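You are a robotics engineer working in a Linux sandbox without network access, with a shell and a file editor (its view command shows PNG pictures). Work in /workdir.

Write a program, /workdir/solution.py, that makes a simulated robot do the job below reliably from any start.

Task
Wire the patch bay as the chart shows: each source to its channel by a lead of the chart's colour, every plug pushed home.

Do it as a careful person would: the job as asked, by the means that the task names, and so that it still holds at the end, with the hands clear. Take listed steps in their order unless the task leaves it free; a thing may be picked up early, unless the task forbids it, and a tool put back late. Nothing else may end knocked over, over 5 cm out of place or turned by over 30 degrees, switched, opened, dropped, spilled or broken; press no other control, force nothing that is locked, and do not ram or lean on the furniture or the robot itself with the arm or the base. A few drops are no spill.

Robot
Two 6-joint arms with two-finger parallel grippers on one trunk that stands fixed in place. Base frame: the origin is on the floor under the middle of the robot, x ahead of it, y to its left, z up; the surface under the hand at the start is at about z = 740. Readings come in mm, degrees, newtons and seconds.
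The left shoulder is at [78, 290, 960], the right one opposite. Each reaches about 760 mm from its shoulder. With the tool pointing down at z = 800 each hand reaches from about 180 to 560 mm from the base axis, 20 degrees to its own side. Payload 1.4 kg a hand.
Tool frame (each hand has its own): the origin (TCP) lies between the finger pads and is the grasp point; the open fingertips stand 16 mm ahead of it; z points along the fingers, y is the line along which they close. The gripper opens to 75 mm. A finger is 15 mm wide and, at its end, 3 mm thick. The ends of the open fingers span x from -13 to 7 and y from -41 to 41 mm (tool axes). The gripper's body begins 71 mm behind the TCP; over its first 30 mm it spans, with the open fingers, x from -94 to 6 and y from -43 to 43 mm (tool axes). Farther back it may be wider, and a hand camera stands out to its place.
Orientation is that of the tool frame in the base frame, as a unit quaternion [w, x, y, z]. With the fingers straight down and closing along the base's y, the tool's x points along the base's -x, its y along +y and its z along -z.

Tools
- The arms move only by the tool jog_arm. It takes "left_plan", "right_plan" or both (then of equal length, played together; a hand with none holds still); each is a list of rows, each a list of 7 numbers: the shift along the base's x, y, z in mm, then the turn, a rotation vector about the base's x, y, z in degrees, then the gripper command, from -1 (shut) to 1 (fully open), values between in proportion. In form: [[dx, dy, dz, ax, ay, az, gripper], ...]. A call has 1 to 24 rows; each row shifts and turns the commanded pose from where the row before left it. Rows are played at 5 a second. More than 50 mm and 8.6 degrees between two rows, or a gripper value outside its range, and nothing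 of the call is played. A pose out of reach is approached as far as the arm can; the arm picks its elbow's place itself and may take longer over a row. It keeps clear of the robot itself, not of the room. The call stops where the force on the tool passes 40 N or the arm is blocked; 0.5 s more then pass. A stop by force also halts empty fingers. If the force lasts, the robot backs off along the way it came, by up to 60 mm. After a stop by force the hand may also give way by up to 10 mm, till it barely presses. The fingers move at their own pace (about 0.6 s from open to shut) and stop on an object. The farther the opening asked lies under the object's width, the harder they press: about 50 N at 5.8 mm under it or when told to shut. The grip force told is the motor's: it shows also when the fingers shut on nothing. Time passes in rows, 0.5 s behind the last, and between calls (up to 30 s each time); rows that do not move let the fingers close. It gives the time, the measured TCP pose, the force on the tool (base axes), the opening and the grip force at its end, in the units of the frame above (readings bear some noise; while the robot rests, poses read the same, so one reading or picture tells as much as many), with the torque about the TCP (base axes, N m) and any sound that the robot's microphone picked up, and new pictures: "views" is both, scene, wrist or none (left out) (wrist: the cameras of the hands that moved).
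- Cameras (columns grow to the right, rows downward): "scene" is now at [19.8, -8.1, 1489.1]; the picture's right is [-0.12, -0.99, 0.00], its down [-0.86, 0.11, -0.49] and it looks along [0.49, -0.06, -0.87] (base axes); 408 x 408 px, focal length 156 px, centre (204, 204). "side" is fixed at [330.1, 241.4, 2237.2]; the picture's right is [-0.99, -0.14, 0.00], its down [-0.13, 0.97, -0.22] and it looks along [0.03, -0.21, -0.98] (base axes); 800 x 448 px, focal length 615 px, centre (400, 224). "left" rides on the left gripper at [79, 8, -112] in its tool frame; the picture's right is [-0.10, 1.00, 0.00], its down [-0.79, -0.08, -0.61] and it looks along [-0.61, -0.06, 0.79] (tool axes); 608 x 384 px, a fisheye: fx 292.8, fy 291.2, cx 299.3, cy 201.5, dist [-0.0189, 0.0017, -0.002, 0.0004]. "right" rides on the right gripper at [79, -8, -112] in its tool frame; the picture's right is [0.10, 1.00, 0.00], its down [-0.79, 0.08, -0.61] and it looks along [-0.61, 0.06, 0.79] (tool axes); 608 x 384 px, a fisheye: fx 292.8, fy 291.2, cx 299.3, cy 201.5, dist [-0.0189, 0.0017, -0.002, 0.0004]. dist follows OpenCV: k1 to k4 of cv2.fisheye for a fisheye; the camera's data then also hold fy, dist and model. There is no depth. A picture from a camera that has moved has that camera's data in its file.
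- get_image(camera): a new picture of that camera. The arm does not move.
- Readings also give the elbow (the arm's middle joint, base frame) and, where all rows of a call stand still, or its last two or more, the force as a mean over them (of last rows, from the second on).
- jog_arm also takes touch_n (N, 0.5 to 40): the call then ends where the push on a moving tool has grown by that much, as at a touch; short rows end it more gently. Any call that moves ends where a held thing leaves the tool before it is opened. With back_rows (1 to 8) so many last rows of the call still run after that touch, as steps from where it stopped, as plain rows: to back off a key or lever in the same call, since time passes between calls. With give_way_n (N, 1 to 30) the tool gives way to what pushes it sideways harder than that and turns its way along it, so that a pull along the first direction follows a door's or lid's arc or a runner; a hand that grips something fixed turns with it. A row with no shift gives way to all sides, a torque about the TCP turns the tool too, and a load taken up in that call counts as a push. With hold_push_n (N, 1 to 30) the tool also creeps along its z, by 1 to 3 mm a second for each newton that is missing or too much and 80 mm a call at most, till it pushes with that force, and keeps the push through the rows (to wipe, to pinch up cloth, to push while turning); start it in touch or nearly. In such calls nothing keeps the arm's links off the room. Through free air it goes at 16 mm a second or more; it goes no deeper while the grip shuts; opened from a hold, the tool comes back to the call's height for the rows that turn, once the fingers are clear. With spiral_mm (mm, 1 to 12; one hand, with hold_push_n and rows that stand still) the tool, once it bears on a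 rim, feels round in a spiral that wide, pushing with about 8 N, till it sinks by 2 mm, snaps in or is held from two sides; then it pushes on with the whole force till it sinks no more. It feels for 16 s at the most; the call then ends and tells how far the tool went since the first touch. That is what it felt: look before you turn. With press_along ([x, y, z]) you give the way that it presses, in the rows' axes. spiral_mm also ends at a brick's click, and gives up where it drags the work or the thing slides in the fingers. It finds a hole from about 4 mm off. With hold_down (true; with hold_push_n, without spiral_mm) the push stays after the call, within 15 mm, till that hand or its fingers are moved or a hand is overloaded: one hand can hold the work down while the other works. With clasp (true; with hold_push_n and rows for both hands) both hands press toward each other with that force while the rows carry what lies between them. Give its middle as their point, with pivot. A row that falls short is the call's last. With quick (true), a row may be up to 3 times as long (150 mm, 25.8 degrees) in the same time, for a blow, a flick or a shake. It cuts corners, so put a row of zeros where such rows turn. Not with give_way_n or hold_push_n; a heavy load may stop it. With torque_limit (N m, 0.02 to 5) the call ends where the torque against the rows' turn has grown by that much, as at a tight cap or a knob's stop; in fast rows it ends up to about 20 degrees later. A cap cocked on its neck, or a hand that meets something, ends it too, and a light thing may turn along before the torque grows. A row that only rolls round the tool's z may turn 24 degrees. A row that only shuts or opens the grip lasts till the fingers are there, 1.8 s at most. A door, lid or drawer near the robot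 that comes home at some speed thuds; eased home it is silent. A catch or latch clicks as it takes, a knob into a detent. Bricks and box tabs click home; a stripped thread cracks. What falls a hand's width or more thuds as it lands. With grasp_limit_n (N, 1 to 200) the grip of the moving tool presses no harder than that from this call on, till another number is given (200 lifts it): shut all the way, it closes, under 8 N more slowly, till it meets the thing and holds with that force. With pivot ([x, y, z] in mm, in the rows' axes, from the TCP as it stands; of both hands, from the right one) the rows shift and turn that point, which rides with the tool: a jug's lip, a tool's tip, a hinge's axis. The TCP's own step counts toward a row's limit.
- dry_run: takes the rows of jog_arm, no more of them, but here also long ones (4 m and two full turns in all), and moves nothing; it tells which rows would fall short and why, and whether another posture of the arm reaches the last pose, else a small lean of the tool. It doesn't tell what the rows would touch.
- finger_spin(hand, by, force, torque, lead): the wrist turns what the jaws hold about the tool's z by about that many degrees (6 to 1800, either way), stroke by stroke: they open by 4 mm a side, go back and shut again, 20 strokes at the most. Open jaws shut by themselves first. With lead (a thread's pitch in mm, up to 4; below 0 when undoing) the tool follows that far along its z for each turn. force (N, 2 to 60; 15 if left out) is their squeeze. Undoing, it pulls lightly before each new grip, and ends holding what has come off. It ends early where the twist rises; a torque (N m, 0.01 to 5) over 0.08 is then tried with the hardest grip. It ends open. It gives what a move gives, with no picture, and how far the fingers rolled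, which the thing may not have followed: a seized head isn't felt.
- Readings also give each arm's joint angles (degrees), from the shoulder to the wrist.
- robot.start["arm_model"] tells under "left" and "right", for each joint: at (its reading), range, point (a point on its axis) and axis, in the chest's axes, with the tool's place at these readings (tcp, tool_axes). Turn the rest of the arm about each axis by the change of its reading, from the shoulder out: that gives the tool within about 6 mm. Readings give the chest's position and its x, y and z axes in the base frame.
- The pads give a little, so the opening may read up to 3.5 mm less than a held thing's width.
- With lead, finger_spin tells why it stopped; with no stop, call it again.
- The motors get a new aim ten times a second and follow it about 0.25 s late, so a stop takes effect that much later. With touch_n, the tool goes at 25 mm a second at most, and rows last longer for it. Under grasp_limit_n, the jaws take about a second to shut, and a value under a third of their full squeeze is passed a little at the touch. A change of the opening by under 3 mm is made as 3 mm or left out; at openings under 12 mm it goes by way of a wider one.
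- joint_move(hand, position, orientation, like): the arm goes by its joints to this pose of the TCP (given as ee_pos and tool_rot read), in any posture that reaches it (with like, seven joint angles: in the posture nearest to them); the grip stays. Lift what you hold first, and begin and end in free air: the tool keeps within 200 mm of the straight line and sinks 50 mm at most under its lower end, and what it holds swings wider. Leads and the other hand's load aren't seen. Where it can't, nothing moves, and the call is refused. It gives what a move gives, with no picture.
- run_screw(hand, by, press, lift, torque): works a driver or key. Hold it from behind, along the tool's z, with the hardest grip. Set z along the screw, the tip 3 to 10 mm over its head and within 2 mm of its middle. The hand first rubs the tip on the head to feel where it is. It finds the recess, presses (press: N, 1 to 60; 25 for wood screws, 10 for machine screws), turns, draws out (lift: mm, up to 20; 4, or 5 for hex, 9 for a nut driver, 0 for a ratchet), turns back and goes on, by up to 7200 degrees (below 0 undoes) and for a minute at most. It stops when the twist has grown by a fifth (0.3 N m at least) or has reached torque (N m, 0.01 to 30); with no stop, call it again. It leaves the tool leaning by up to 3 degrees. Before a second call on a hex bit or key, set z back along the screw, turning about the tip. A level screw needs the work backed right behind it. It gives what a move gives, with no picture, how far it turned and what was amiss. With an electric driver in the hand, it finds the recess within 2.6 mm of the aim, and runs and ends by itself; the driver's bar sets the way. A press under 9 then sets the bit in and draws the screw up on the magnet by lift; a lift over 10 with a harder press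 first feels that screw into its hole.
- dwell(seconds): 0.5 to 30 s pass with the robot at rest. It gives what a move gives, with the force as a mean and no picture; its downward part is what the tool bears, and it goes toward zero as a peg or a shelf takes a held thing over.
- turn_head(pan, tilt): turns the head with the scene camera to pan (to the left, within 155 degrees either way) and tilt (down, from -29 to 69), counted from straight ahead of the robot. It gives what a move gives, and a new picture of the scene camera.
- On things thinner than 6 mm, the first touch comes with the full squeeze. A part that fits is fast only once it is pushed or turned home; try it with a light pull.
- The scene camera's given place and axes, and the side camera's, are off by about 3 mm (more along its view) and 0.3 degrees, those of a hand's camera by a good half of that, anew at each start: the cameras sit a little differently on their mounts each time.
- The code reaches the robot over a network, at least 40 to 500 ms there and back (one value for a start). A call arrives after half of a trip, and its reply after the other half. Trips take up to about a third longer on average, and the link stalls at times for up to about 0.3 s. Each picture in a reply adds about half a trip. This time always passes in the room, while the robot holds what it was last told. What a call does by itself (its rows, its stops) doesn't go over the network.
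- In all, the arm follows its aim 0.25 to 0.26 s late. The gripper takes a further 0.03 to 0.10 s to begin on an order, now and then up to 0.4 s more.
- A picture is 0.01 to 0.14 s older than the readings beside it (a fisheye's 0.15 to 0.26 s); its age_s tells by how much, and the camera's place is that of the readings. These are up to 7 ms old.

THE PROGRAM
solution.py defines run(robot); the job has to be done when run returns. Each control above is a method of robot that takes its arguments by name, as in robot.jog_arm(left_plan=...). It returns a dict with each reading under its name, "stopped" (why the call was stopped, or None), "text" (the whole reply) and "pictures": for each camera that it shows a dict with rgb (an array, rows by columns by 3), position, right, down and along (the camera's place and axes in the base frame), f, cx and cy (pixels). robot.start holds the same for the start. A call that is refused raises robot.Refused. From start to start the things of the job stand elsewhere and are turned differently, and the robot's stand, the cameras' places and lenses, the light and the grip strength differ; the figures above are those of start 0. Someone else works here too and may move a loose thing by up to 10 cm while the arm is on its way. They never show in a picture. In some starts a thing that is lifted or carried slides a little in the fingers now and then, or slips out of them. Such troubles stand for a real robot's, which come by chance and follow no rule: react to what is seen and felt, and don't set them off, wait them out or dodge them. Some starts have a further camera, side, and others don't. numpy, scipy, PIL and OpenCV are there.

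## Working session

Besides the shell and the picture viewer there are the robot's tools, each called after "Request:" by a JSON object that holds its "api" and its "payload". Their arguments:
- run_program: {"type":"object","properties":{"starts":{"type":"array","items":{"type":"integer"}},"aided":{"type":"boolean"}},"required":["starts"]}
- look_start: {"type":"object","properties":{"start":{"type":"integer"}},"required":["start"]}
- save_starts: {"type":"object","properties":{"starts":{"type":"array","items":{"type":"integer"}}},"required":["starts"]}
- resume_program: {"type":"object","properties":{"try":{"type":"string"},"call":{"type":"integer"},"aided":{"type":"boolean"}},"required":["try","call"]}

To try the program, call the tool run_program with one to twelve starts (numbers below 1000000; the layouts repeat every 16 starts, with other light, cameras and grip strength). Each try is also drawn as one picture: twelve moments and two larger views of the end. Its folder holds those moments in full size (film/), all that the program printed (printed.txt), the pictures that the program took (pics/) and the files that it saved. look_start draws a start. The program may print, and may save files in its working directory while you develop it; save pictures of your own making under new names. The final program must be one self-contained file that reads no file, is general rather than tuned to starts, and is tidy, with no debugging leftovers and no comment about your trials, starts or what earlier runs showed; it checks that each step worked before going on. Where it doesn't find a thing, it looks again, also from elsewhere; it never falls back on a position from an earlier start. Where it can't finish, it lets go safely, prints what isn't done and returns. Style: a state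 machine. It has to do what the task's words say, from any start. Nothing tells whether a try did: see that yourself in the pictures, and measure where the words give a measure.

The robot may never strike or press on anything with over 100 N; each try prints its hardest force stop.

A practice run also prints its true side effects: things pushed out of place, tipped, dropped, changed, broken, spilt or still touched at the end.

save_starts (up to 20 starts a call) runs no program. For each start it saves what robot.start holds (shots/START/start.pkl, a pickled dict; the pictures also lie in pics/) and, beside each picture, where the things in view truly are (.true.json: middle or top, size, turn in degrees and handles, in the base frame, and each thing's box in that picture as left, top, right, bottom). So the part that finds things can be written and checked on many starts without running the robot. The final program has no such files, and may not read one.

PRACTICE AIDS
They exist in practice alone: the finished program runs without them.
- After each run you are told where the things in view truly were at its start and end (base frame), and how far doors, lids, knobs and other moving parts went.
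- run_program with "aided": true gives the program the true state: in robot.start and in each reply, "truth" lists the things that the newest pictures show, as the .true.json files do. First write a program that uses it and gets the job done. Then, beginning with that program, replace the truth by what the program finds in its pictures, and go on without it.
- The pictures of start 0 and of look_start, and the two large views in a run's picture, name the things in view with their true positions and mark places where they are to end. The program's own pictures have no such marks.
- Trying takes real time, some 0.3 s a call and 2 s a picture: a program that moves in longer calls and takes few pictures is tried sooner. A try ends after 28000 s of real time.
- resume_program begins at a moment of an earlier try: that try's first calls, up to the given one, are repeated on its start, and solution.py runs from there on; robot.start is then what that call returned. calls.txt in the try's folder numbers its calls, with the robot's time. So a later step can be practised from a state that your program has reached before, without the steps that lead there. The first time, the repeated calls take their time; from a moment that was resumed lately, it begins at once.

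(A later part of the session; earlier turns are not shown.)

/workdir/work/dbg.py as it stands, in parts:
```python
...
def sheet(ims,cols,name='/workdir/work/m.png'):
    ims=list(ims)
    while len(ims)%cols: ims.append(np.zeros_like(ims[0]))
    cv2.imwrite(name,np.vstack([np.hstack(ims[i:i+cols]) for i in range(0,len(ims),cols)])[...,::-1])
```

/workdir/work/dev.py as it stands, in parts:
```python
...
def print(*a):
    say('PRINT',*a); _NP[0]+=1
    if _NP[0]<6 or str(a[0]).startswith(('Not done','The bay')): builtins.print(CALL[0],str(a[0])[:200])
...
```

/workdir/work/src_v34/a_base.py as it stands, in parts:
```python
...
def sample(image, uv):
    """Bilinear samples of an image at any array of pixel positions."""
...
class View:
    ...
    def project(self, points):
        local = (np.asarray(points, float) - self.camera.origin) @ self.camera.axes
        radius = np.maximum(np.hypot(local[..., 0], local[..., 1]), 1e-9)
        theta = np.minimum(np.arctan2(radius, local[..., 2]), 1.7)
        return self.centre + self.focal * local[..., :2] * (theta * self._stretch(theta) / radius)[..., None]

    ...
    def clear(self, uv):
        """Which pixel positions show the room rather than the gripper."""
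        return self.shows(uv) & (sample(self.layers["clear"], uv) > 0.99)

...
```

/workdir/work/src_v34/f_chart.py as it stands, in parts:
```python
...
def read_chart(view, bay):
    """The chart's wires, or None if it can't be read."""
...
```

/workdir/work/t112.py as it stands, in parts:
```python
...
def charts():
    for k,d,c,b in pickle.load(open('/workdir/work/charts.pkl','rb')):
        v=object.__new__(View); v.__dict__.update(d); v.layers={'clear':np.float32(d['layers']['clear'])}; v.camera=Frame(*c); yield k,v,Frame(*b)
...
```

```bash
cd /workdir && cat src/k_job.py
```

```text
# ---------------------------------------------------------------------------
# The job, as a state machine
# ---------------------------------------------------------------------------

State = enum.Enum("State", "FIND_BAY READ_CHART SEARCH PLAN PICK CARRY SHIFT ENTER SEAT CHECK REGRIP "
                           "INSPECT RECOVER FINISH FIND_MATE UNPLUG UNHOOK SHOVE")


class Job(Planner):
    """Each state is a method that does one step, checks it and names the next state."""

    PLUGGED = (State.SEAT, State.CHECK, State.SHOVE, State.REGRIP, State.UNPLUG)    # the hand is at a plug in a jack
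    HANDLING = (State.PICK, State.CARRY, State.SHIFT, State.ENTER) + PLUGGED
    MOST_SETBACKS = 70
    MOST_TRIES = 12                 # moves toward one jack
    # Places in the bay's frame from which the table is searched: first these, then those of the next row.
    SEARCH_POINTS = (((-110, -80), (-130, -320), (20, -340), (170, -340), (-110, 110), (-130, 320), (20, 340), (170, 340)),
                     ((-60, -440), (100, -450), (260, -320), (-170, -180), (-170, 200), (-60, 480), (100, 480), (260, 340)))

    def __init__(self, robot):
        super().__init__(robot)
        self.state = State.FIND_BAY
        self.failed_state = None
        self.setbacks = 0
        self.counts = collections.Counter()
        self.current = None         # the move that is under way
        self.shifting = False
        self.mates = {}             # where the free plug of a lead in a jack is expected
        self.arm = self.right
        self.stance = None          # how the jack that is being worked on is reached

    def run(self):
        while self.state is not State.FINISH:
            try:
                self.state = getattr(self, self.state.name.lower() + "_state")()
            except (Setback, self.arm.robot.Refused) as setback:
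                print(f"{self.state.name}: {setback}")
                self.setbacks += 1
                if self.state not in (State.RECOVER, State.UNHOOK):
                    self.failed_state = self.state
                self.state = State.UNHOOK if isinstance(setback, Snag) else State.RECOVER
                if self.setbacks >= self.MOST_SETBACKS + 10:
                    self.state = State.FINISH
        self.finish()

    def again(self, *what):
        """Count one more try at something."""
        self.counts[what] += 1
        return self.counts[what]

    # -- getting to know the place

    def find_bay_state(self):
        if self.again("bay") > 4:
            return State.FINISH
        self.find_bay()
        self.calibrate()
        return State.READ_CHART

    def read_chart_state(self):
        if self.again("chart") > 3:
            return State.FINISH
        readings = []
        for view in self.chart_views():
            chart = read_chart(view, self.bay)
            if chart is not None and chart in readings:
                self.chart = chart
                return State.SEARCH
            readings.append(chart)
        raise Setback("no two pictures of the chart gave the same reading")

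    def all_found(self):
        return all(sum(len(lead.plugs) == 2 for lead in self.loose(colour)) >= self.wanted(colour) for colour in COLOURS)

    def search_state(self):
        """Look over the table, and again at every plug that was seen without its fellow."""
        turn_by = (0, 35, -35)[(self.again("search") - 1) % 3]
        for points in self.SEARCH_POINTS:
            for x, y in points:
                if self.all_found():
                    break
                self.survey(self.bay([x, y, 0]), yaw=turn_by)
            for lead in sorted(self.leads, key=lambda lead: -lead.plugs[0].quality):
                for yaw in (turn_by, turn_by + 40):
                    if lead in self.leads and lead.jack is None and len(lead.plugs) == 1 and not self.all_found():
                        self.survey(lead.plugs[0].boot - 25 * lead.plugs[0].axis, yaw=yaw)
        if self.table is None:
            self.note_table()
        return State.PLAN

    @property
    def lone_jack(self):
        """The filled jack of a wire that has only one of its plugs in, if there is one."""
        return next((jack for wire in self.wires_with(1) for jack in wire.jacks if jack in self.filled), None)

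    def find_mate_state(self):
        """Find the free plug of the lead that is in a jack: a plug of its colour that wasn't lying there before."""
        jack = self.lone_jack
        colour, anchor = self.filled[jack], jack_plug(self.bay, jack, self.filled[jack])
        expected = self.mates.get(jack, self.bay([self.LANE, JACKS[jack, 1], 0]))
        self.leads = [lead for lead in self.leads if lead.jack != jack]
        before = list(self.leads)
        lane = [self.bay([self.LANE, JACKS[jack, 1] + y, 0]) for y in (0, 200, -200)]
        lane.sort(key=lambda point: np.linalg.norm(point - expected))
        for yaw, point in [(0, expected), (35, expected), (-35, expected)] + list(itertools.product((0, 35, -35), lane)):
            self.survey(point, self.arm if yaw == 0 else None, yaw)
            found = []
            for lead in self.leads:
                for plug in lead.plugs:
                    if (lead.jack is None and lead.colour == colour and plug.gap(anchor) < CORD_LENGTH + 50
                            and not any(old.has(plug) and len(old.plugs) + (old.jack is not None) == 2 for old in before)):
                        doubt = np.linalg.norm(plug.centre - expected) / 100 + 4 * (1 - plug.quality) + 2 * (len(lead.plugs) - 1)
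                        found.append((doubt, lead, plug))
            doubt, lead, plug = cheapest(found, (np.inf, None, None))
            if doubt < (2.2 if point is expected else 4.5):
                self.leads = [old for old in self.leads if old is not lead] + [self.half_plugged(jack, plug)]
                return State.PLAN
        print(f"FIND_MATE: the other plug of the lead in {jack_name(jack)} doesn't show")
        return State.UNPLUG

    # -- choosing

    def plan_state(self):
        jack = self.lone_jack
        wires = self.wires_with(0) if jack is None else [self.wire_of(jack)]
        if not wires and self.dropped and self.again("second chance") == 1:
            self.dropped.clear()
            self.counts = collections.Counter({("second chance",): 1})
            return State.PLAN
        if not wires or self.setbacks >= self.MOST_SETBACKS:
            return State.INSPECT
        halves = [lead for lead in self.leads if lead.jack == jack is not None]
        if jack is not None and not halves:
            return State.FIND_MATE
        move = self.second_move(halves[0]) if halves else self.first_move()
        if move.lead is None:
            self.dropped.add(min(wires, key=lambda wire: len(self.stances(wire.jacks[1], self.filled))))
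            return State.PLAN
        tries = self.again("move", move.stance.jack)
        if tries > self.MOST_TRIES:
            self.dropped.add(self.wire_of(move.stance.jack))
            return State.PLAN
        if halves and tries > self.MOST_TRIES // 2 and self.counts["unplug", jack] < 2:
            return State.UNPLUG
        if not move.lead.plugs:
            self.again("move", move.stance.jack)
            return State.SEARCH
        self.shifting, self.failed_state = move.hold.grip is None, None
        self.current = move._replace(hold=self.hold_for_shift(move)) if self.shifting else move
        if np.isinf(self.current.hold.cost):
            self.failed_holds.append(move.hold)
            self.forget(move.lead)
            return State.PLAN
        self.arm, self.stance = self.current.hold.arm, move.stance
        return State.PICK

    def forget(self, lead, point=None):
        """Drop what is known of a lead, and look for it where it was or near a point."""
        self.leads = [other for other in self.leads if other is not lead]
        self.look_for(lead.jack, lead.plug_points.mean(0) if point is None else point)

    def look_for(self, jack, point):
        """Look near a point for a loose lead, or note to look there for the free plug of the lead in a jack."""
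        if jack in self.filled:
            self.mates[jack] = point
            return
        for yaw in (0, 35):
            self.survey(point, yaw=yaw)
            if self.all_found():
                break

    # -- moving a plug

    def pick_state(self):
        lead, (_, arm, plug, grip) = self.current.lead, self.current.hold
        around, failures = self.surroundings(plug), len(self.failures(plug))
        if finger_clearance(plug, grip, around) < 2 and not grip.forward and failures % 3 != 1:
            grip = Grip(grip.tilt, grip.roll, grip.swing, narrow=True)
        raised = nearness(Lead(plug.colour, [plug]).points, around, 9) > 0
        alike = [each for other in self.others(lead) if other.colour == lead.colour for each in other.plugs]
        self.travel(arm, self.hover(grip.on(plug)), look=True, opening=grip.opening)
        for reach in (18, 9, 9):
            found = self.see_lying(arm, plug, raised, reach, failures)
            if any(found.gap(other) < min(found.gap(plug), 20) for other in alike):
                raise Setback(f"only another {plug.colour} plug shows")
            surprise = found.gap(plug) + abs(wrap(found.yaw - plug.yaw))
            plug.centre, plug.axis = found.centre, found.axis
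            if min(arm.room(grip.on(plug)), arm.room(self.hover(grip.on(plug))) + 1) < arm.LAST_ROOM + 1.5:
                return State.PLAN
            if surprise < 18:
                break
            arm.move(self.hover(grip.on(plug)), look=True)
        if grip.forward:
            self.drag(arm, plug, grip)
            self.forget(lead, plug.centre + self.way_out(plug))
            return State.PLAN
        self.pick(arm, plug, grip)
        self.leads = [other for other in self.leads if other is not lead]
        if self.shifting:
            return State.SHIFT
        slid = abs((arm.held.centre - USUAL_HOLD.centre) @ USUAL_HOLD.axis)
        if bite(arm.held) < 1.2 or slid > 8.5 or arm.held.axis @ USUAL_HOLD.axis < np.cos(np.radians(13)):
            raise Setback(f"the {plug.colour} plug sits badly in the fingers")
        return State.CARRY

    def carry_state(self):
        arm, move = self.arm, self.current
        end = self.over_jack(arm.held, move.stance)
        if move.lead.jack is None:
            self.current = move._replace(lead=Lead(move.lead.colour, [move.hold.plug]))
            self.carry(arm, move.lead.points.mean(0), move.landing.tip)
            self.lay(arm, move.landing, end, look=True)
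            self.mates[move.stance.jack] = move.landing.centre
        else:
            self.bring(arm, end, look=True)
        return State.ENTER

    def shift_state(self):
        """Lay the held lead down where the arm that is to plug it in can take it well."""
        arm, (_, lead, stance, hold, _) = self.arm, self.current
        _, laid = self.best_layout(arm, arm.held, lead, hold.plug, self.places(lead, hold.plug, stance.arm))
        if laid is None:
            raise Setback("there is no place to lay the lead")
        above = pose_for(arm.held, laid.plugs[0]).nudged(45 * UP)
        if len(laid.plugs) == 2:
            spot, landing = laid.plugs
            self.carry(arm, lead.points.mean(0) if len(lead.cord) else arm.pose(arm.held.boot), landing.tip)
            arc = above.nudged(0.25 * (landing.boot - spot.boot) + 105 * UP)    # slack cord could arch over the hand's camera
            self.lay(arm, landing, arc, above, rest=0)
        else:
            self.bring(arm, above, rest=0)
        self.put_down(arm, laid.plugs[0])
        self.leads = [other for other in self.leads if other is not lead]
        if lead.jack is None:
            self.survey(laid.points.mean(0))
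        self.look_for(lead.jack, laid.plugs[0].centre)
        return State.PLAN

    # -- plugging in

    def enter_state(self):
        self.enter(self.stance)
        return State.SEAT

    def seat_state(self):
        self.seat(self.stance, self.counts["seat", self.stance.jack])
        return State.CHECK

    def check_state(self):
        """Let go and see whether the plug is home: from the side if there is doubt, else as the hand last saw it."""
        stance, depth = self.stance, None
        arm, jack, wire = stance.arm, stance.jack, self.wire_of(stance.jack)
        if arm.held is not None:
            self.release(stance)
            self.see_bay(arm, anew=True)
            depth = self.depth_seen(arm.view, jack, wire.colour)
        if stance.roll or not depth or depth < self.SURE_DEPTH:
            for aside in (110, -110, 45, -45):
                self.view_jack(stance, aside)
                seen = self.depth_seen(arm.view, jack, wire.colour)
                if seen is not None:
                    depth = seen
                    break
        if depth == 0:
            self.filled.pop(jack, None)
            print(f"CHECK: {jack_name(jack)} is empty")
            self.look_for(sum(wire.jacks) - jack, self.bay([-80, JACKS[jack, 1], 0]))
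            return State.PLAN
        self.filled[jack], self.depths[jack] = wire.colour, depth or self.depths[jack]
        if self.depths[jack] >= self.SURE_DEPTH or self.again("seat", jack) > (7 if self.depths[jack] < self.HOME_DEPTH else 4):
            return State.PLAN
        self.failed_stances[stance[1:]] += 1
        if self.counts["seat", jack] > 2:
            self.stance = cheapest(self.stances(jack, self.filled), stance)
            self.arm = self.stance.arm
        return State.SHOVE if self.counts["seat", jack] % 2 else State.REGRIP

    def shove_state(self):
        self.shove(self.stance, self.counts["seat", self.stance.jack])
        return State.CHECK

    def regrip_state(self):
        self.regrip(self.stance)
        return State.SEAT

    def unplug_state(self):
        """Pull out a plug whose fellow can't be found or taken, so that its lead can be laid down anew."""
        jack = self.lone_jack
        colour, stances = self.filled[jack], self.stances(jack, self.filled)
        if not stances or self.again("unplug", jack) > 3:
            self.dropped.add(self.wire_of(jack))
            return State.PLAN
        self.stance = stance = stances[0]
        self.arm = stance.arm
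        self.regrip(stance)
        self.pull(stance)
        self.back_off(stance)
        del self.filled[jack]
        self.leads = [lead for lead in self.leads if lead.jack != jack]
        plug = self.arm.held.moved(self.arm.pose)
        self.current = Move(0.0, Lead(colour, [plug]), stance, Hold(0.0, self.arm, plug, PLUGGING_GRIPS[0]), None)
        return State.SHIFT

    def inspect_state(self):
        """Look at all the plugs once more, and go back to any that doesn't seem to be home."""
        if self.again("inspect") > 4:
            return State.FINISH
        readings = collections.defaultdict(list)
        for column in range(0, COLUMNS, 2):
            for stance in self.stances(column, ())[:1]:
                self.view_jack(stance)
                for jack, colour in self.filled.items():
                    depth = self.depth_seen(stance.arm.view, jack, colour) if abs(jack % COLUMNS - column) <= 3 else None
                    if depth is not None:
                        readings[jack].append(depth)
        middles = {jack: sorted(depths)[len(depths) // 2] for jack, depths in readings.items() if len(depths) > 1}
        for jack, depth in middles.items():
            if depth < max(self.HOME_DEPTH, np.median(list(middles.values())) - 1.5):
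                if depth < self.HOME_DEPTH - 1.5:
                    self.depths[jack] = depth
                for stance in self.stances(jack, self.filled)[:1]:
                    if self.again("revisit", jack) <= 2:
                        self.arm, self.stance = stance.arm, stance
                        return State.CHECK
        return State.FINISH

    # -- setbacks and the end

    def unhook_state(self):
        """A hand that caught a cord is back down where it did so: let go, and slide the fingers out from under it."""
        arm = next(arm for arm in self.arms if arm.trail)
        self.counts["move", self.stance.jack] += 2
        arm.held = None
        arm.grip(30.0)
        swerve = (0, 25, -25)[self.again("unhook") % 3 - 1]
        arm.follow(arm.pose.nudged(arm.pose.axes @ [0, swerve, -80]), speed=15)
        return State.RECOVER

    def recover_state(self):
        """Get the hands free of whatever they bear on, and go on from what is true now."""
        arm, failed = self.arm, self.failed_state
        if failed not in self.HANDLING:
            return failed
        if self.holder is not None:
            self.let_go_bay()
        else:
            arm.relax()
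        if failed in self.PLUGGED:
            self.release(self.stance)
            return State.CHECK
        move, holding = self.current, arm.held is not None and arm.width > 9
        jack = move.stance.jack
        self.failed_holds.append(move.hold)
        if holding and failed is State.ENTER:
            self.failed_stances[move.stance[1:]] += 1
            self.back_off(move.stance)
            if self.again("enter", jack) % 2:
                arm.move(self.over_jack(arm.held, move.stance), look=True)
                return State.ENTER
        if holding and failed is not State.SHIFT:
            return State.SHIFT
        if holding and self.again("drop", self.counts["move", jack], jack) <= 2:
            self.drop_gently(arm)
        where = arm.pose(move.hold.grip.held("red").boot) * [1, 1, 0] + TABLE_Z * UP
        arm.held = None
        arm.grip(max(arm.opening, 26.0))
        arm.follow(arm.pose.nudged(max(TABLE_Z + 120 - arm.pose.origin[2], 0) * UP), speed=20, rest=0)
        self.forget(move.lead, None if failed is State.PICK else where)
        return State.PLAN

    def drop_gently(self, arm):
        """Lower the held plug to the table, beside the bay or in the lane, and let go."""
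        x, y, _ = self.bay.inverse(arm.pose.origin)
        x = max(x, self.LANE) if abs(y) > BAY_LENGTH / 2 + 60 else self.LANE
        for yaw in sorted(range(-180, 180, 20), key=lambda yaw: abs(wrap(yaw - yaw_of(arm.pose.axes @ arm.held.axis)))):
            spot = Plug(arm.held.colour, self.bay([x, y, PLUG_RADIUS]), heading(yaw))
            pose = pose_for(arm.held, spot)
            if arm.room(pose) > 0 and self.hand_clearance(pose) > 6:
                return self.put_down(arm, spot)

    def finish(self):
        """Leave both hands clear, and tell what isn't done."""
        for arm in self.arms:
            try:
                arm.relax()
                if arm.held is not None and self.failed_state in self.PLUGGED:
                    self.release(self.stance)
                elif arm.held is not None:
                    self.drop_gently(arm)
                self.step_aside(arm)
            except (Setback, arm.robot.Refused) as setback:
                print(f"FINISH: {setback}")
        faults = [] if self.chart else ["the bay and its chart couldn't be read"]
        for wire in self.chart:
            for jack in wire.jacks:
                if jack not in self.filled:
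                    faults.append(f"{jack_name(jack)} lacks its {wire.colour} plug")
                elif self.depths[jack] < self.HOME_DEPTH:
                    faults.append(f"the plug in {jack_name(jack)} isn't home")
        print("Not done: " + "; ".join(faults) if faults else "The bay is wired as the chart shows.")


def run(robot):
    Job(robot).run()
```

```bash
cd /workdir && cat src/h_cell.py; cat work/ed.py; cat work/dbg.py
```

```text
# ---------------------------------------------------------------------------
# The work place: both arms, and what they have seen of it
# ---------------------------------------------------------------------------

class Cell:
    """Moves the arms about without hitting anything and keeps track of the bay."""

    SAFE_Z = TABLE_Z + 165.0
    # Camera places in the bay's frame, where along the front each looks, and the hand's roll.
    BAY_VIEWS = {
        "right": (((-200, -130, 165), -110, 0), ((-230, -270, 220), -40, 12), ((-250, 40, 300), -70, -12),
                  ((-200, 90, 165), 100, 0)),
        "left": (((-230, 320, 220), 80, -12), ((-230, 370, 180), 60, 8), ((-250, 210, 300), 130, 12),
                 ((-200, 150, 165), 110, 0))}

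    def __init__(self, robot):
        self.left, self.right = Arm(robot, "left"), Arm(robot, "right")
        self.left.fellow, self.right.fellow = self.arms = (self.right, self.left)
        self.panel = Panel()
        self.bay = Frame([480.0, -100.0, TABLE_Z], np.eye(3))
        self.aside = set()
        self.leads = []             # what lies on the table
        self.filled = {}            # the colour of the plug in each jack that has one

    def obstacles(self):
        """Boxes, in the bay's frame, round the bay, the chart and the plugs in their jacks."""
        boxes = [((0, -BAY_LENGTH / 2, -20), (BAY_DEPTH, BAY_LENGTH / 2, BAY_HEIGHT)),
                 ((125, -218, -20), (380, 240, 170)), ((180, -218, -20), (380, 240, 345))]
        return np.array(boxes + [((-62, y - 8, -20), (0, y + 8, z + 8)) for _, y, z in JACKS[list(self.filled)]], float)

    def hand_clearance(self, pose, opening=USUAL_OPENING):
        """How far a hand in a pose keeps from the obstacles."""
        return box_clearance((self.bay.inverse @ pose)(hand_points(opening)), self.obstacles()).min()

    def travel(self, arm, pose, height=SAFE_Z, alone=True, **options):
        """Go to a pose over the top of things, and round the front of the chart."""
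        if alone:
            self.step_aside(arm.fellow)
        self.aside.discard(arm.hand)

        def exit_from(end):
            x, y, z = end.origin
            limit = self.bay([-40, 0, 0])[0]
            return [Frame([stop, y, max(z, height)], end.axes) for stop in ([x, limit] if x > limit else [x])]

        near = np.linalg.norm((pose.origin - arm.pose.origin)[:2]) < 60
        stops = exit_from(arm.pose)[:1] + exit_from(pose)[:1] if near else exit_from(arm.pose) + exit_from(pose)[::-1]
        if arm.adrift:
            arm.follow(stops[0])
            arm.restate_aim()
        arm.move(*stops, pose, **options)

    @staticmethod
    def rest_pose(arm):
        return Frame([300, arm.side * 480, 1010], attitude(arm.side * 15, 15))

    def step_aside(self, arm):
        if arm.hand not in self.aside:
            self.travel(arm, self.rest_pose(arm), alone=False, rest=0)
            self.aside.add(arm.hand)

    @staticmethod
    def gaze(camera, target, roll=0.0):
        """A tool pose that puts the camera at a place and shows the target just clear of the fingertips."""
        ray = np.asarray(target, float) - camera
        axes = attitude(yaw_of(ray), np.degrees(np.arctan2(np.hypot(*ray[:2]), -ray[2])) - 17.0, roll)
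        return Frame(camera - axes @ CAMERA, axes)

    def look_from(self, arm, pose):
        """A picture from a pose, with the fingers shut; None if the pose is out of reach."""
        if arm.solve(pose) is None:
            return None
        self.travel(arm, pose, look=True, opening=1.0)
        return arm.view

    def find_bay(self):
        """Look for the bay's front from several places until both its ends show."""
        for arm, y, z in ((self.right, -130, 980), (self.right, -250, 1020), (self.left, 60, 1000), (self.right, -60, 900)):
            view = self.look_from(arm, self.gaze(np.array([215.0, y, z]), [480, y, TABLE_Z + 40]))
            if view is None:
                continue
            guesses = self.panel.search(view, Frame([480, y, TABLE_Z], np.eye(3)), range(-120, 121, 15),
                                        range(-20, 21, 5), (-5, -2.5, 0, 2.5, 5), (42, 240))
            bay, agreeing = self.panel.best_fit(view, guesses[:6])
            columns = np.round([patch[1] / JACK_PITCH - 0.5 for patch in self.panel.patches])[agreeing]
            if len(agreeing) >= 12 and columns.min() <= 0 and columns.max() >= COLUMNS - 1:
                self.bay = upright(bay)
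                return
        raise Setback("the patch bay wasn't found")

    def calibrate(self):
        """Look at the bay from many poses, to learn its front and the arms' true joint angles."""
        sightings, views = [], []
        for arm in self.arms:
            for camera, along, roll in self.BAY_VIEWS[arm.hand]:
                view = self.look_from(arm, self.gaze(self.bay(camera), self.bay([0, along, 50]), roll))
                if view is None:
                    continue
                guesses = self.panel.search(view, self.bay, range(-30, 31, 15), (-6, -3, 0, 3, 6), (-4, -2, 0, 2, 4), (42, 60))
                bay, agreeing = self.panel.best_fit(view, guesses[:4])
                if len(agreeing) >= 8:
                    sightings.append((arm, arm.joints - arm.offsets, arm.pose.inverse @ bay))
                    views.append((view, bay))
        if min(sum(sighting[0] is arm for sighting in sightings) for arm in self.arms) < 2:
            raise Setback("the bay's front showed in too few pictures")
        self.bay, misses = calibrate(self.arms, sightings, self.bay)
        if np.median(misses) > 8 or np.sum(misses > 20) > 1:
            raise Setback("the pictures of the bay disagree")
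        self.panel.learn([pair for pair, miss in zip(views, misses) if miss < 20])
        return misses

    def chart_views(self):
        for arm, camera in ((self.right, (-170, -20, 400)), (self.right, (-130, -110, 370)), (self.left, (-150, 190, 400))):
            view = self.look_from(arm, self.gaze(self.bay(camera), self.bay([200, 0, 260])))
            if view is not None:
                yield view

    def survey(self, point, arm=None, yaw=0.0, height=310.0):
        """Look at the table round a point, as steeply from above as an arm allows, and note what lies there."""
        arms = sorted(self.arms, key=lambda other: (other is not arm, -other.side * point[1]))
        for tilts, arm, share in itertools.product(((-10, -5, 0, 5), (10, 15, 20, 25, 30)), arms, (0.0, 0.5, 1.0)):
            for tilt in tilts:
                facing = yaw + share * (arm.radial(point) - yaw)
                camera = point * [1, 1, 0] + (TABLE_Z + height) * UP - height * np.tan(np.radians(tilt + 16)) * heading(facing)
                axes = attitude(facing, tilt)
                pose = Frame(camera - axes @ CAMERA, axes)
                if self.hand_clearance(pose) > 30 and self.look_from(arm, pose) is not None:
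                    self.note(arm.view)
                    return

    def note(self, view):
        """Bring the list of leads up to date with a picture."""
        def missing(plug):
            around = plug.centre + 35 * np.array([heading(yaw) for yaw in range(0, 360, 45)])
            return table_shows(view, self.bay, around, 48.0).all() and not any(lead.has(plug) for lead in seen)

        seen = [lead for lead in find_leads(view, self.bay) if lead.slant < 52]
        self.leads = [lead for lead in self.leads if lead.jack is not None or not any(map(missing, lead.plugs))]
        for lead in seen:
            same = [old for old in self.leads if old not in seen and old.matches(lead)]
            if not any(old.jack is not None or len(old.plugs) > len(lead.plugs) or old.slant + 12 < lead.slant > 40
                       for old in same):
                self.leads = [old for old in self.leads if old not in same] + [lead]

    def half_plugged(self, jack, plug):
        """The lead that runs from a jack to a plug on the table."""
        return Lead(plug.colour, [plug], cord_between(plug, jack_plug(self.bay, jack, plug.colour)), jack)

    def loop(self, wire):
        """The lead of a finished wire."""
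        return Lead(wire.colour, [], cord_between(*(jack_plug(self.bay, jack, wire.colour) for jack in wire.jacks)))
def sub(f,a,b,n=1):
    s=open(f).read(); assert s.count(a)>=1,(f,a); open(f,'w').write(s.replace(a,b,n))
def between(f,a,b,new):
    s=open(f).read(); i=s.index(a); j=s.index(b,i) if b else len(s); open(f,'w').write(s[:i]+new+s[j:])
A,B,C,D,E_,F,G,H,I,J,K=['/workdir/src/'+n+'.py' for n in 'a_base b_arm c_plug d_bay e_table f_chart g_grip h_cell i_fitter j_plan k_job'.split()]
import sys,pickle,glob,time,types,zlib,os
src=''.join(open(f).read() for f in sorted(glob.glob('/workdir/src/[a-y]_*.py')))
exec(compile(src,'sol','exec'))
np.set_printoptions(precision=2,suppress=True,linewidth=200)
_m=types.ModuleType('sol'); sys.modules['sol']=_m; _m.__dict__.update(globals())
def _unpack(v,d):
    v.__dict__.update(d); v.rgb=cv2.imdecode(np.frombuffer(d['rgb'],np.uint8),1); v.layers={'clear':cv2.imdecode(np.frombuffer(d['layers']['clear'],np.uint8),0).astype(np.float32)}
View.__setstate__=_unpack
def load(run,calls=None):
    d=run if '/' in run else glob.glob(f'/workdir/runs/{run}*')[0]; f=open(d+'/log.pkl','rb')
    while True:
        try: r=pickle.load(f)
        except Exception: return
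        if calls is None or r['call'] in calls: yield r
def state(run,call=10**9): return pickle.loads(zlib.decompress([r['blob'] for r in load(run) if r['kind']=='state' and r['call']<=call][-1]))
def qmat(q): return Rotation.from_quat([q[1],q[2],q[3],q[0]]).as_matrix()
def draw(view,plug,size=50,k=5,label=None):
    uv,n,w=plug_edges(view,plug.centre,plug.axis,14); c=np.round(view.project(plug.centre)).astype(int)
    big=cv2.copyMakeBorder(view.rgb,200,200,200,200,0); c=np.clip(c,-100,[700,480])
    im=cv2.resize(big[200+c[1]-size:200+c[1]+size,200+c[0]-size:200+c[0]+size],None,fx=k,fy=k,interpolation=cv2.INTER_CUBIC)
    im=(255*(im/255.)**0.7).astype(np.uint8)
    pin,_=outline(view.camera.origin,plug.centre,plug.axis,(17,47),(3.2,3.2),6)
    for p,ww in list(zip(uv,w))+[(p,-1) for p in view.project(pin)]:
        if ww: cv2.circle(im,tuple(np.round((p-c+size+0.5)*k-0.5).astype(int).tolist()),1,(0,255,0) if ww>0 else (255,0,255),-1)
    im=im[::-1,::-1].copy()
    if label: cv2.putText(im,label,(3,14),0,0.5,(0,255,255),1)
    return im
def upright_pic(view,label='',k=1.0):
    im=cv2.resize(view.rgb[::-1,::-1],None,fx=k,fy=k,interpolation=cv2.INTER_AREA if k<1 else cv2.INTER_CUBIC); cv2.putText(im,str(label),(3,16),0,0.55,(0,255,255),2); return im
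def sheet(ims,cols,name='/workdir/work/m.png'):
    ims=list(ims)
    while len(ims)%cols: ims.append(np.zeros_like(ims[0]))
    cv2.imwrite(name,np.vstack([np.hstack(ims[i:i+cols]) for i in range(0,len(ims),cols)])[...,::-1])
```

```bash
cd /workdir && cat src/a_base.py; cat runs/034_start1133/out.txt | cut -c1-220 | head -60
```

```text
import collections
import contextlib
import enum
import functools
import itertools
import re

import cv2
import numpy as np
from scipy.optimize import least_squares, linear_sum_assignment
from scipy.spatial.distance import cdist
from scipy.spatial.transform import Rotation

# ---------------------------------------------------------------------------
# Sizes of the things, in mm
# ---------------------------------------------------------------------------

TABLE_Z = 740.0
COLUMNS = 9
JACK_PITCH = 44.0
JACK_RING_RADIUS = 8.0
ROW_HEIGHTS = (70.0, 34.0)          # sources above, channels below
BAY_DEPTH, BAY_LENGTH, BAY_HEIGHT = 110.0, 428.0, 99.0
# Bay frame: origin at the foot of the front's middle, x into the bay, z up.
JACKS = np.array([[0.0, (COLUMNS // 2 - column) * JACK_PITCH, height]
                  for height in ROW_HEIGHTS for column in range(COLUMNS)])

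PLUG_RADIUS = 7.0
PLUG_HALF = 17.0                    # half the length of the coloured body
PIN_LENGTH = 30.0
BOOT_LENGTH = 12.0
BOOT_RADII = (4.0, 2.8)
CORD_LENGTH = 270.0
CORD_RADIUS = 2.3
COLOURS = ("red", "blue", "yellow")

UP = np.array([0.0, 0.0, 1.0])
NOWHERE = np.zeros((0, 3))                  # no points at all
CAMERA = np.array([79.0, 0.0, -112.0])      # in the tool's frame


# ---------------------------------------------------------------------------
# Geometry
# ---------------------------------------------------------------------------

def unit(v):
    v = np.asarray(v, float)
    return v / np.maximum(np.linalg.norm(v, axis=-1, keepdims=True), 1e-9)


def turn(vector):
    """Rotation matrix of a rotation vector in degrees."""
    return cv2.Rodrigues(np.radians(np.asarray(vector, float)))[0]


def turn_vector(matrix):
    return np.degrees(Rotation.from_matrix(matrix).as_rotvec())


def heading(yaw):
    return np.array([np.cos(np.radians(yaw)), np.sin(np.radians(yaw)), 0.0])


def yaw_of(v):
    return float(np.degrees(np.arctan2(v[1], v[0])))


def wrap(angle):
    return (angle + 180.0) % 360.0 - 180.0


def cheapest(options, default=None):
    """Of tuples that begin with a cost, the one that costs least."""
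    return min(options, key=lambda option: option[0], default=default)


def attitude(yaw, tilt, roll=0.0):
    """Tool axes: fingers down, swung forward by tilt, leant right by roll, turned by yaw."""
    return turn([0, 0, yaw]) @ turn([roll, 0, 0]) @ turn([0, -tilt, 0]) @ np.diag([-1.0, 1.0, -1.0])


def angles_of(rotation):
    """The yaw, tilt and roll of an attitude."""
    yaw, roll, pitch = Rotation.from_matrix(rotation @ np.diag([-1.0, 1.0, -1.0])).as_euler("ZXY", degrees=True)
    return np.array([yaw, -pitch, roll])


class Frame:
    """A rigid pose: maps points of its own axes into those of its parent."""

    def __init__(self, origin, axes):
        self.origin, self.axes = np.array(origin, float), np.array(axes, float)

    def __call__(self, points):
        return np.asarray(points, float) @ self.axes.T + self.origin

    def __matmul__(self, other):
        return Frame(self(other.origin), self.axes @ other.axes)

    @property
    def inverse(self):
        return Frame(-self.axes.T @ self.origin, self.axes.T)

    def nudged(self, shift, rotation=(0, 0, 0), about=None):
        """Turned about a point (the origin unless given) and shifted, both in the parent's axes."""
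        about, step = self.origin if about is None else about, turn(rotation)
        return Frame(about + step @ (self.origin - about) + shift, step @ self.axes)


def sample(image, uv):
    """Bilinear samples of an image at any array of pixel positions."""
    flat = np.nan_to_num(uv.reshape(-1, 2), nan=-9.0).astype(np.float32)
    count = len(flat)
    flat = np.pad(flat, ((0, -count % 512), (0, 0))).reshape(-1, 512, 2)
    out = cv2.remap(image, flat, None, cv2.INTER_LINEAR, borderMode=cv2.BORDER_REPLICATE)
    return out.reshape((-1,) + image.shape[2:])[:count].reshape(uv.shape[:-1] + image.shape[2:])


class View:
    """A hand camera's picture and the camera's pose (axes: right, down, along)."""

    def __init__(self, picture, camera):
        self.rgb = np.asarray(picture["rgb"])
        self.focal = np.array([picture["f"], picture.get("fy", picture["f"])], float)
        self.centre = np.array([picture["cx"], picture["cy"]], float)
        self.dist = np.array(picture["dist"], float)
        self.camera = camera
        self.layers = {}

    def placed(self, camera):
        """The same picture with another camera pose."""
        other = object.__new__(View)
        other.__dict__.update(self.__dict__, camera=camera)
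        return other

    def mask_hand(self, mount, opening):
        """Note which pixels show the room: those inside the lens's circle and off the long, black fingers."""
        height, width = self.rgb.shape[:2]
        grid = np.stack(np.meshgrid(np.arange(width), np.arange(height)), -1)
        hand, half = np.zeros((height, width), np.uint8), opening / 2
        fingers = ((9, half + 7, 20), (-9, half + 7, 20), (9, half + 34, -45), (-94, half + 34, -50))
        for part in (fingers, ((9, 54, -52), (9, 60, -110), (-94, 54, -52))):
            corners = self.placed(mount).project([(x, side * y, z) for side in (-1, 1) for x, y, z in part])
            cv2.fillConvexPoly(hand, cv2.convexHull(np.round(corners).astype(np.int32)), 1)
        shade = cv2.morphologyEx(cv2.blur(self.rgb.max(-1), (3, 3)), cv2.MORPH_CLOSE, np.ones((41, 1)))
        dark = hand * (shade < 1.5 * np.percentile(shade[hand > 0], 40) + 18)
        lens = np.linalg.norm((grid - self.centre) / self.focal, axis=-1) < 1.02
        self.layers["clear"] = np.float32(lens & (cv2.dilate(dark, np.ones((5, 3))) == 0))

    def _stretch(self, theta):
        t, k = theta * theta, self.dist
        return 1 + t * (k[0] + t * (k[1] + t * (k[2] + t * k[3])))

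    def project(self, points):
        local = (np.asarray(points, float) - self.camera.origin) @ self.camera.axes
        radius = np.maximum(np.hypot(local[..., 0], local[..., 1]), 1e-9)
        theta = np.minimum(np.arctan2(radius, local[..., 2]), 1.7)
        return self.centre + self.focal * local[..., :2] * (theta * self._stretch(theta) / radius)[..., None]

    def rays(self, uv):
        xy = (np.asarray(uv, float) - self.centre) / self.focal
        bent = np.maximum(np.linalg.norm(xy, axis=-1), 1e-9)
        theta = bent
        for _ in range(5):
            theta = bent / self._stretch(theta)
        local = np.concatenate([xy * (np.sin(theta) / bent)[..., None], np.cos(theta)[..., None]], -1)
        return local @ self.camera.axes.T

    def shows(self, uv, margin=3):
        """Which pixel positions lie in the picture and inside the lens's circle."""
        height, width = self.rgb.shape[:2]
        return ((uv[..., 0] > margin) & (uv[..., 0] < width - 1 - margin)
                & (uv[..., 1] > margin) & (uv[..., 1] < height - 1 - margin)
                & (np.linalg.norm((uv - self.centre) / self.focal, axis=-1) < 1.02))

    def clear(self, uv):
        """Which pixel positions show the room rather than the gripper."""
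        return self.shows(uv) & (sample(self.layers["clear"], uv) > 0.99)

    def layer(self, name):
        """Brightness, how strongly each pixel has one of the leads' colours, or whether it lies at any of them."""
        if name not in self.layers:
            smooth = cv2.GaussianBlur(self.rgb.astype(np.float32), (0, 0), 0.6)
            r, g, b = cv2.split(smooth)
            self.layers.update(
                grey=(r + g + b) / 3,
                red=(r - np.maximum(g, b)) / (r + g + 24),
                blue=(b - r) / (b + r + 24),
                yellow=(g - b) / (g + b + 24) - 1.5 * np.maximum((r - g) / (r + g + 24) - 0.2, 0))
            strongest = np.max([self.layers[colour] for colour in COLOURS], 0)
            self.layers["coloured"] = cv2.dilate(np.float32(strongest > 0.22), np.ones((5, 5)))
        return self.layers[name]

    def open_to(self, colour, uv):
        """Which pixel positions keep off the leads of the other colours, which may hide a plug."""
        if "other than " + colour not in self.layers:
            others = np.max([self.layer(other) for other in COLOURS if other != colour], 0)
            self.layers["other than " + colour] = cv2.dilate(np.float32(others > 0.38), np.ones((7, 7)))
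        return sample(self.layers["other than " + colour], uv) < 0.5

    def chroma(self, colour):
        """A colour difference that is zero for greys; unlike a ratio, it keeps edges where they are."""
        if "chroma " + colour not in self.layers:
            r, g, b = cv2.split(cv2.GaussianBlur(self.rgb.astype(np.float32), (0, 0), 0.6))
            self.layers.update({"chroma red": r - g, "chroma blue": b - r, "chroma yellow": g - b})
        return self.layers["chroma " + colour]
[0 0s] STATE find_bay_state
[1 3s]   l step_aside/travel/move/follow [ 299.   481.2 1008.7] [15.5 14.5  0.1] lag [-0.4  0.7 -0.8 -1.  -1.  -0.8] F [-4.3, -3.1, -3.1] w 75.2   
[2 6s]   r look_from/travel/move/follow [ 343.3 -128.9  933.2] [-0.1 35.2  0.2] lag [ 0.5  0.6 -0.7 -1.1  1.1  0.3] F [-2.28, -3.19, -1.19] w 0.0 PIC  
[3 12s]   r look_from/travel/move/follow [ 371.6 -153.8  874. ] [ 3.1 42.4 -0.2] lag [-0.2  0.8  0.7 -1.1 -0.4 -0.5] F [-0.54, 0.96, 2.43] w 0.0 PIC  
[4 16s]   r look_from/travel/move/follow [ 300.1 -203.1  939.7] [42.3 45.7 11.5] lag [-0.5 -0.5 -1.   0.9 -0.9 -0.7] F [-0.4, 1.69, -2.86] w 0.0 PIC  
[5 20s]   r look_from/travel/move/follow [378.5  65.1 875.2] [-0.7 42.8  0.9] lag [ 0.   0.9  1.  -1.4  0.6 -0. ] F [0.37, -0.2, 1.83] w 0.0 PIC  
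[6 26s]   r step_aside/travel/move/follow [ 298.9 -480.  1008. ] [-15.3  14.8  -0.3] lag [-0.5  1.2 -1.5  1.2 -1.1 -0.9] F [-2.0, 3.5, -2.5] w 0.0   
[7 30s]   l look_from/travel/move/follow [312.6 187.2 934.2] [-48.3  44.8 -12.8] lag [ 0.2  0.5  0.6 -1.  -1.   0.4] F [-0.04, 1.24, 1.73] w 0.0 PIC  
[8 33s]   l look_from/travel/move/follow [308.8 230.  920.6] [-55.5  54.4   8.7] lag [-0.5 -0.4  0.8 -0.8 -1.2 -0.7] F [2.15, -0.22, 1.37] w 0.0 PIC  
[9 37s]   l look_from/travel/move/follow [324.  149.9 979.1] [-20.8  28.7  12.1] lag [ 0.3  0.5 -0.9  0.8  0.8  0.6] F [-2.22, 3.23, -2.65] w 0.0 PIC  
[10 41s]   l look_from/travel/move/follow [380.5  88.  875.5] [-14.3  43.   -0.1] lag [ 0.5  0.8  0.8 -0.8  1.2  0.7] F [0.05, 0.53, 2.28] w 0.0 PIC  
[10 41s] STATE read_chart_state
[11 46s]   l step_aside/travel/move/follow [ 300.2  482.2 1008.1] [15.4 14.9  0.2] lag [-0.3  0.9 -1.1  1.3 -0.9 -0.7] F [-2.5, -3.1, -2.6] w 0.0   
[12 50s]   r look_from/travel/move/follow [ 415.9  -26.2 1133.2] [ 0.4 52.  -0.2] lag [-0.3  0.5 -0.2 -1.  -0.4 -0.4] F [-3.03, -2.7, -3.07] w 0.0 PIC  
[13 53s]   r look_from/travel/move/follow [ 444.4  -82.5 1107. ] [15.5 54.6 -0.5] lag [-0.6  0.6 -0.8 -1.3 -0.9 -0.6] F [-3.33, -1.21, -3.07] w 0.0 PIC  
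[14 57s]   r step_aside/travel/move/follow [ 298.9 -479.7 1008.1] [-15.4  14.7   0.1] lag [-0.4  1.1 -1.2  0.9  0.6 -0.8] F [-2.6, 2.7, -3.5] w 0.0   
[15 61s]   l look_from/travel/move/follow [ 427.2  112.7 1133.2] [-31.7  52.8   0.7] lag [-0.1  0.5 -0.7 -1.3 -0.6 -0.2] F [-3.77, 0.94, -3.62] w 0.0 PIC  
[15 61s] PRINT READ_CHART: no two pictures of the chart gave the same reading
[15 61s] STATE recover_state
[15 61s] STATE read_chart_state
[16 66s]   l step_aside/travel/move/follow [ 298.8  482.  1007.3] [14.7 14.5 -0. ] lag [-0.2  0.6 -1.   0.8  0.7 -0.3] F [-2.9, -3.4, -3.2] w 0.0   
[17 70s]   r look_from/travel/move/follow [ 413.2  -25.2 1131.8] [ 0.4 51.8  0.3] lag [-0.6  0.9 -0.9 -1.  -0.3 -0.8] F [-3.91, -3.89, -4.27] w 0.0 PIC  
[18 73s]   r look_from/travel/move/follow [ 444.1  -82.9 1105.6] [15.5 54.4 -0.2] lag [-0.5  0.7 -1.1 -1.2 -0.6 -0.7] F [-3.66, -1.66, -3.16] w 0.0 PIC  
[19 77s]   r step_aside/travel/move/follow [ 299.1 -479.7 1008. ] [-15.3  14.7   0.2] lag [-0.4  1.  -1.2  0.8  0.7 -0.8] F [-3.1, 3.3, -2.6] w 0.0   
[20 81s]   l look_from/travel/move/follow [ 427.   111.5 1133.6] [-31.4  53.1   0.1] lag [-0.2  0.7 -1.  -0.8 -0.5 -0.4] F [-3.89, 1.12, -3.43] w 0.0 PIC  
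[20 81s] PRINT READ_CHART: no two pictures of the chart gave the same reading
[20 81s] STATE recover_state
[20 81s] STATE read_chart_state
[21 85s]   l step_aside/travel/move/follow [ 300.3  481.  1008.5] [15.2 14.6  0.1] lag [-0.5  0.7 -0.7  0.8  0.4 -0.7] F [-2.5, -2.9, -4.0] w 0.0   
[22 90s]   r look_from/travel/move/follow [ 413.9  -27.4 1131.7] [ 0.2 51.8 -0.1] lag [-0.4  0.9 -0.9 -1.1 -0.4 -0.7] F [-3.16, -3.34, -4.48] w 0.0 PIC  
[23 93s]   r look_from/travel/move/follow [ 445.1  -83.5 1106.8] [15.3 54.5 -0.2] lag [-0.4  0.5 -0.8 -1.3 -0.7 -0.7] F [-3.48, -1.45, -3.28] w 0.0 PIC  
[24 97s]   r step_aside/travel/move/follow [ 299.5 -478.8 1006.9] [-15.5  14.7   0.3] lag [-0.5  1.1 -1.5  1.1  0.7 -1.1] F [-3.2, 2.9, -2.6] w 0.0   
[25 101s]   l look_from/travel/move/follow [ 427.9  111.9 1132.8] [-31.2  53.    0.1] lag [-0.1  0.6 -1.1 -0.7 -0.6 -0.4] F [-3.56, 1.07, -3.62] w 0.0 PIC  
[25 101s] PRINT READ_CHART: no two pictures of the chart gave the same reading
[25 101s] STATE recover_state
[25 101s] STATE read_chart_state
[25 101s] CHART [] [448.2 -16.4 740. ] -2.96295045535852
[26 103s]   r finish/relax [ 297.6 -478.6 1006.7] [-14.2  13.9  -0. ] lag [-0.2 -0.   0.   0.   0.1 -0.1] F [0.8, 0.3, -0.4] w 0.0   
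[27 104s]   r finish/relax [ 297.  -478.9 1006.7] [-14.3  13.7  -0.3] lag [-0.1 -0.   0.   0.  -0.  -0.1] F [-0.4, 0.0, 0.3] w 0.0   
[28 106s]   l finish/relax [ 429.7  110.6 1134.6] [-32.5  53.8   0.9] lag [ 0.   0.1 -0.1  0.1  0.   0. ] F [-1.5, 0.0, -0.2] w 0.0   
[29 108s]   l finish/relax [ 429.4  110.7 1134.1] [-32.4  53.6   0.9] lag [0. 0. 0. 0. 0. 0.] F [-0.9, 0.1, -0.7] w 0.0   
[30 111s]   l step_aside/travel/move/follow [ 299.2  481.5 1007.6] [15.4 14.7 -0.3] lag [-0.1  0.7 -1.   0.9  0.8 -0.6] F [-3.4, -3.1, -2.6] w 0.0   
[30 111s] PRINT Not done: the bay and its chart couldn't be read
[30 111s] END bay [448.2 -16.4 740. ] [ 480. -100.  740.] setbacks 3 real 108.07024335861206 cpu 11.909726301 Mon Jan  4 05:16:39 2027
```

```bash
cd /workdir && cat > work/t113.py <<'E'
s=open('/workdir/work/t112.py').read().split("res=[]")[0]; exec(s)
ims=[]
for k,v,bay in charts():
    S.clear(); c=read_chart(v,bay)
    if c is None or k[0].endswith('1133'):
        print(k,c is not None,S[:3])
        y, z = np.meshgrid(np.arange(400, -400, -1.25), np.arange(480, 80, -1.25))
        uv = v.project(bay(np.stack([0 * y + 200, y, z], -1)))
        im=sample(v.rgb,uv).copy(); im[~v.clear(uv)]//=2; cv2.putText(im,str(k),(3,14),0,0.5,(0,255,255),1); ims.append(im)
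sheet(ims[:8],2)
E
timeout 500 python3 work/t113.py
```

```text
('025_start490', 14) False []
('030_start810', 14) False []
('034_start1130', 14) False []
('034_start1133', 12) False [(np.float32(0.5215322), 5, np.float32(0.22703724)), (np.float32(0.11869988), 8, np.float32(0.8238514))]
('034_start1133', 13) True [(np.float32(0.6863306), 2, np.float32(0.24396084))]
('034_start1133', 15) False [(np.float32(0.5679891), 7, np.float32(0.24909925))]
```

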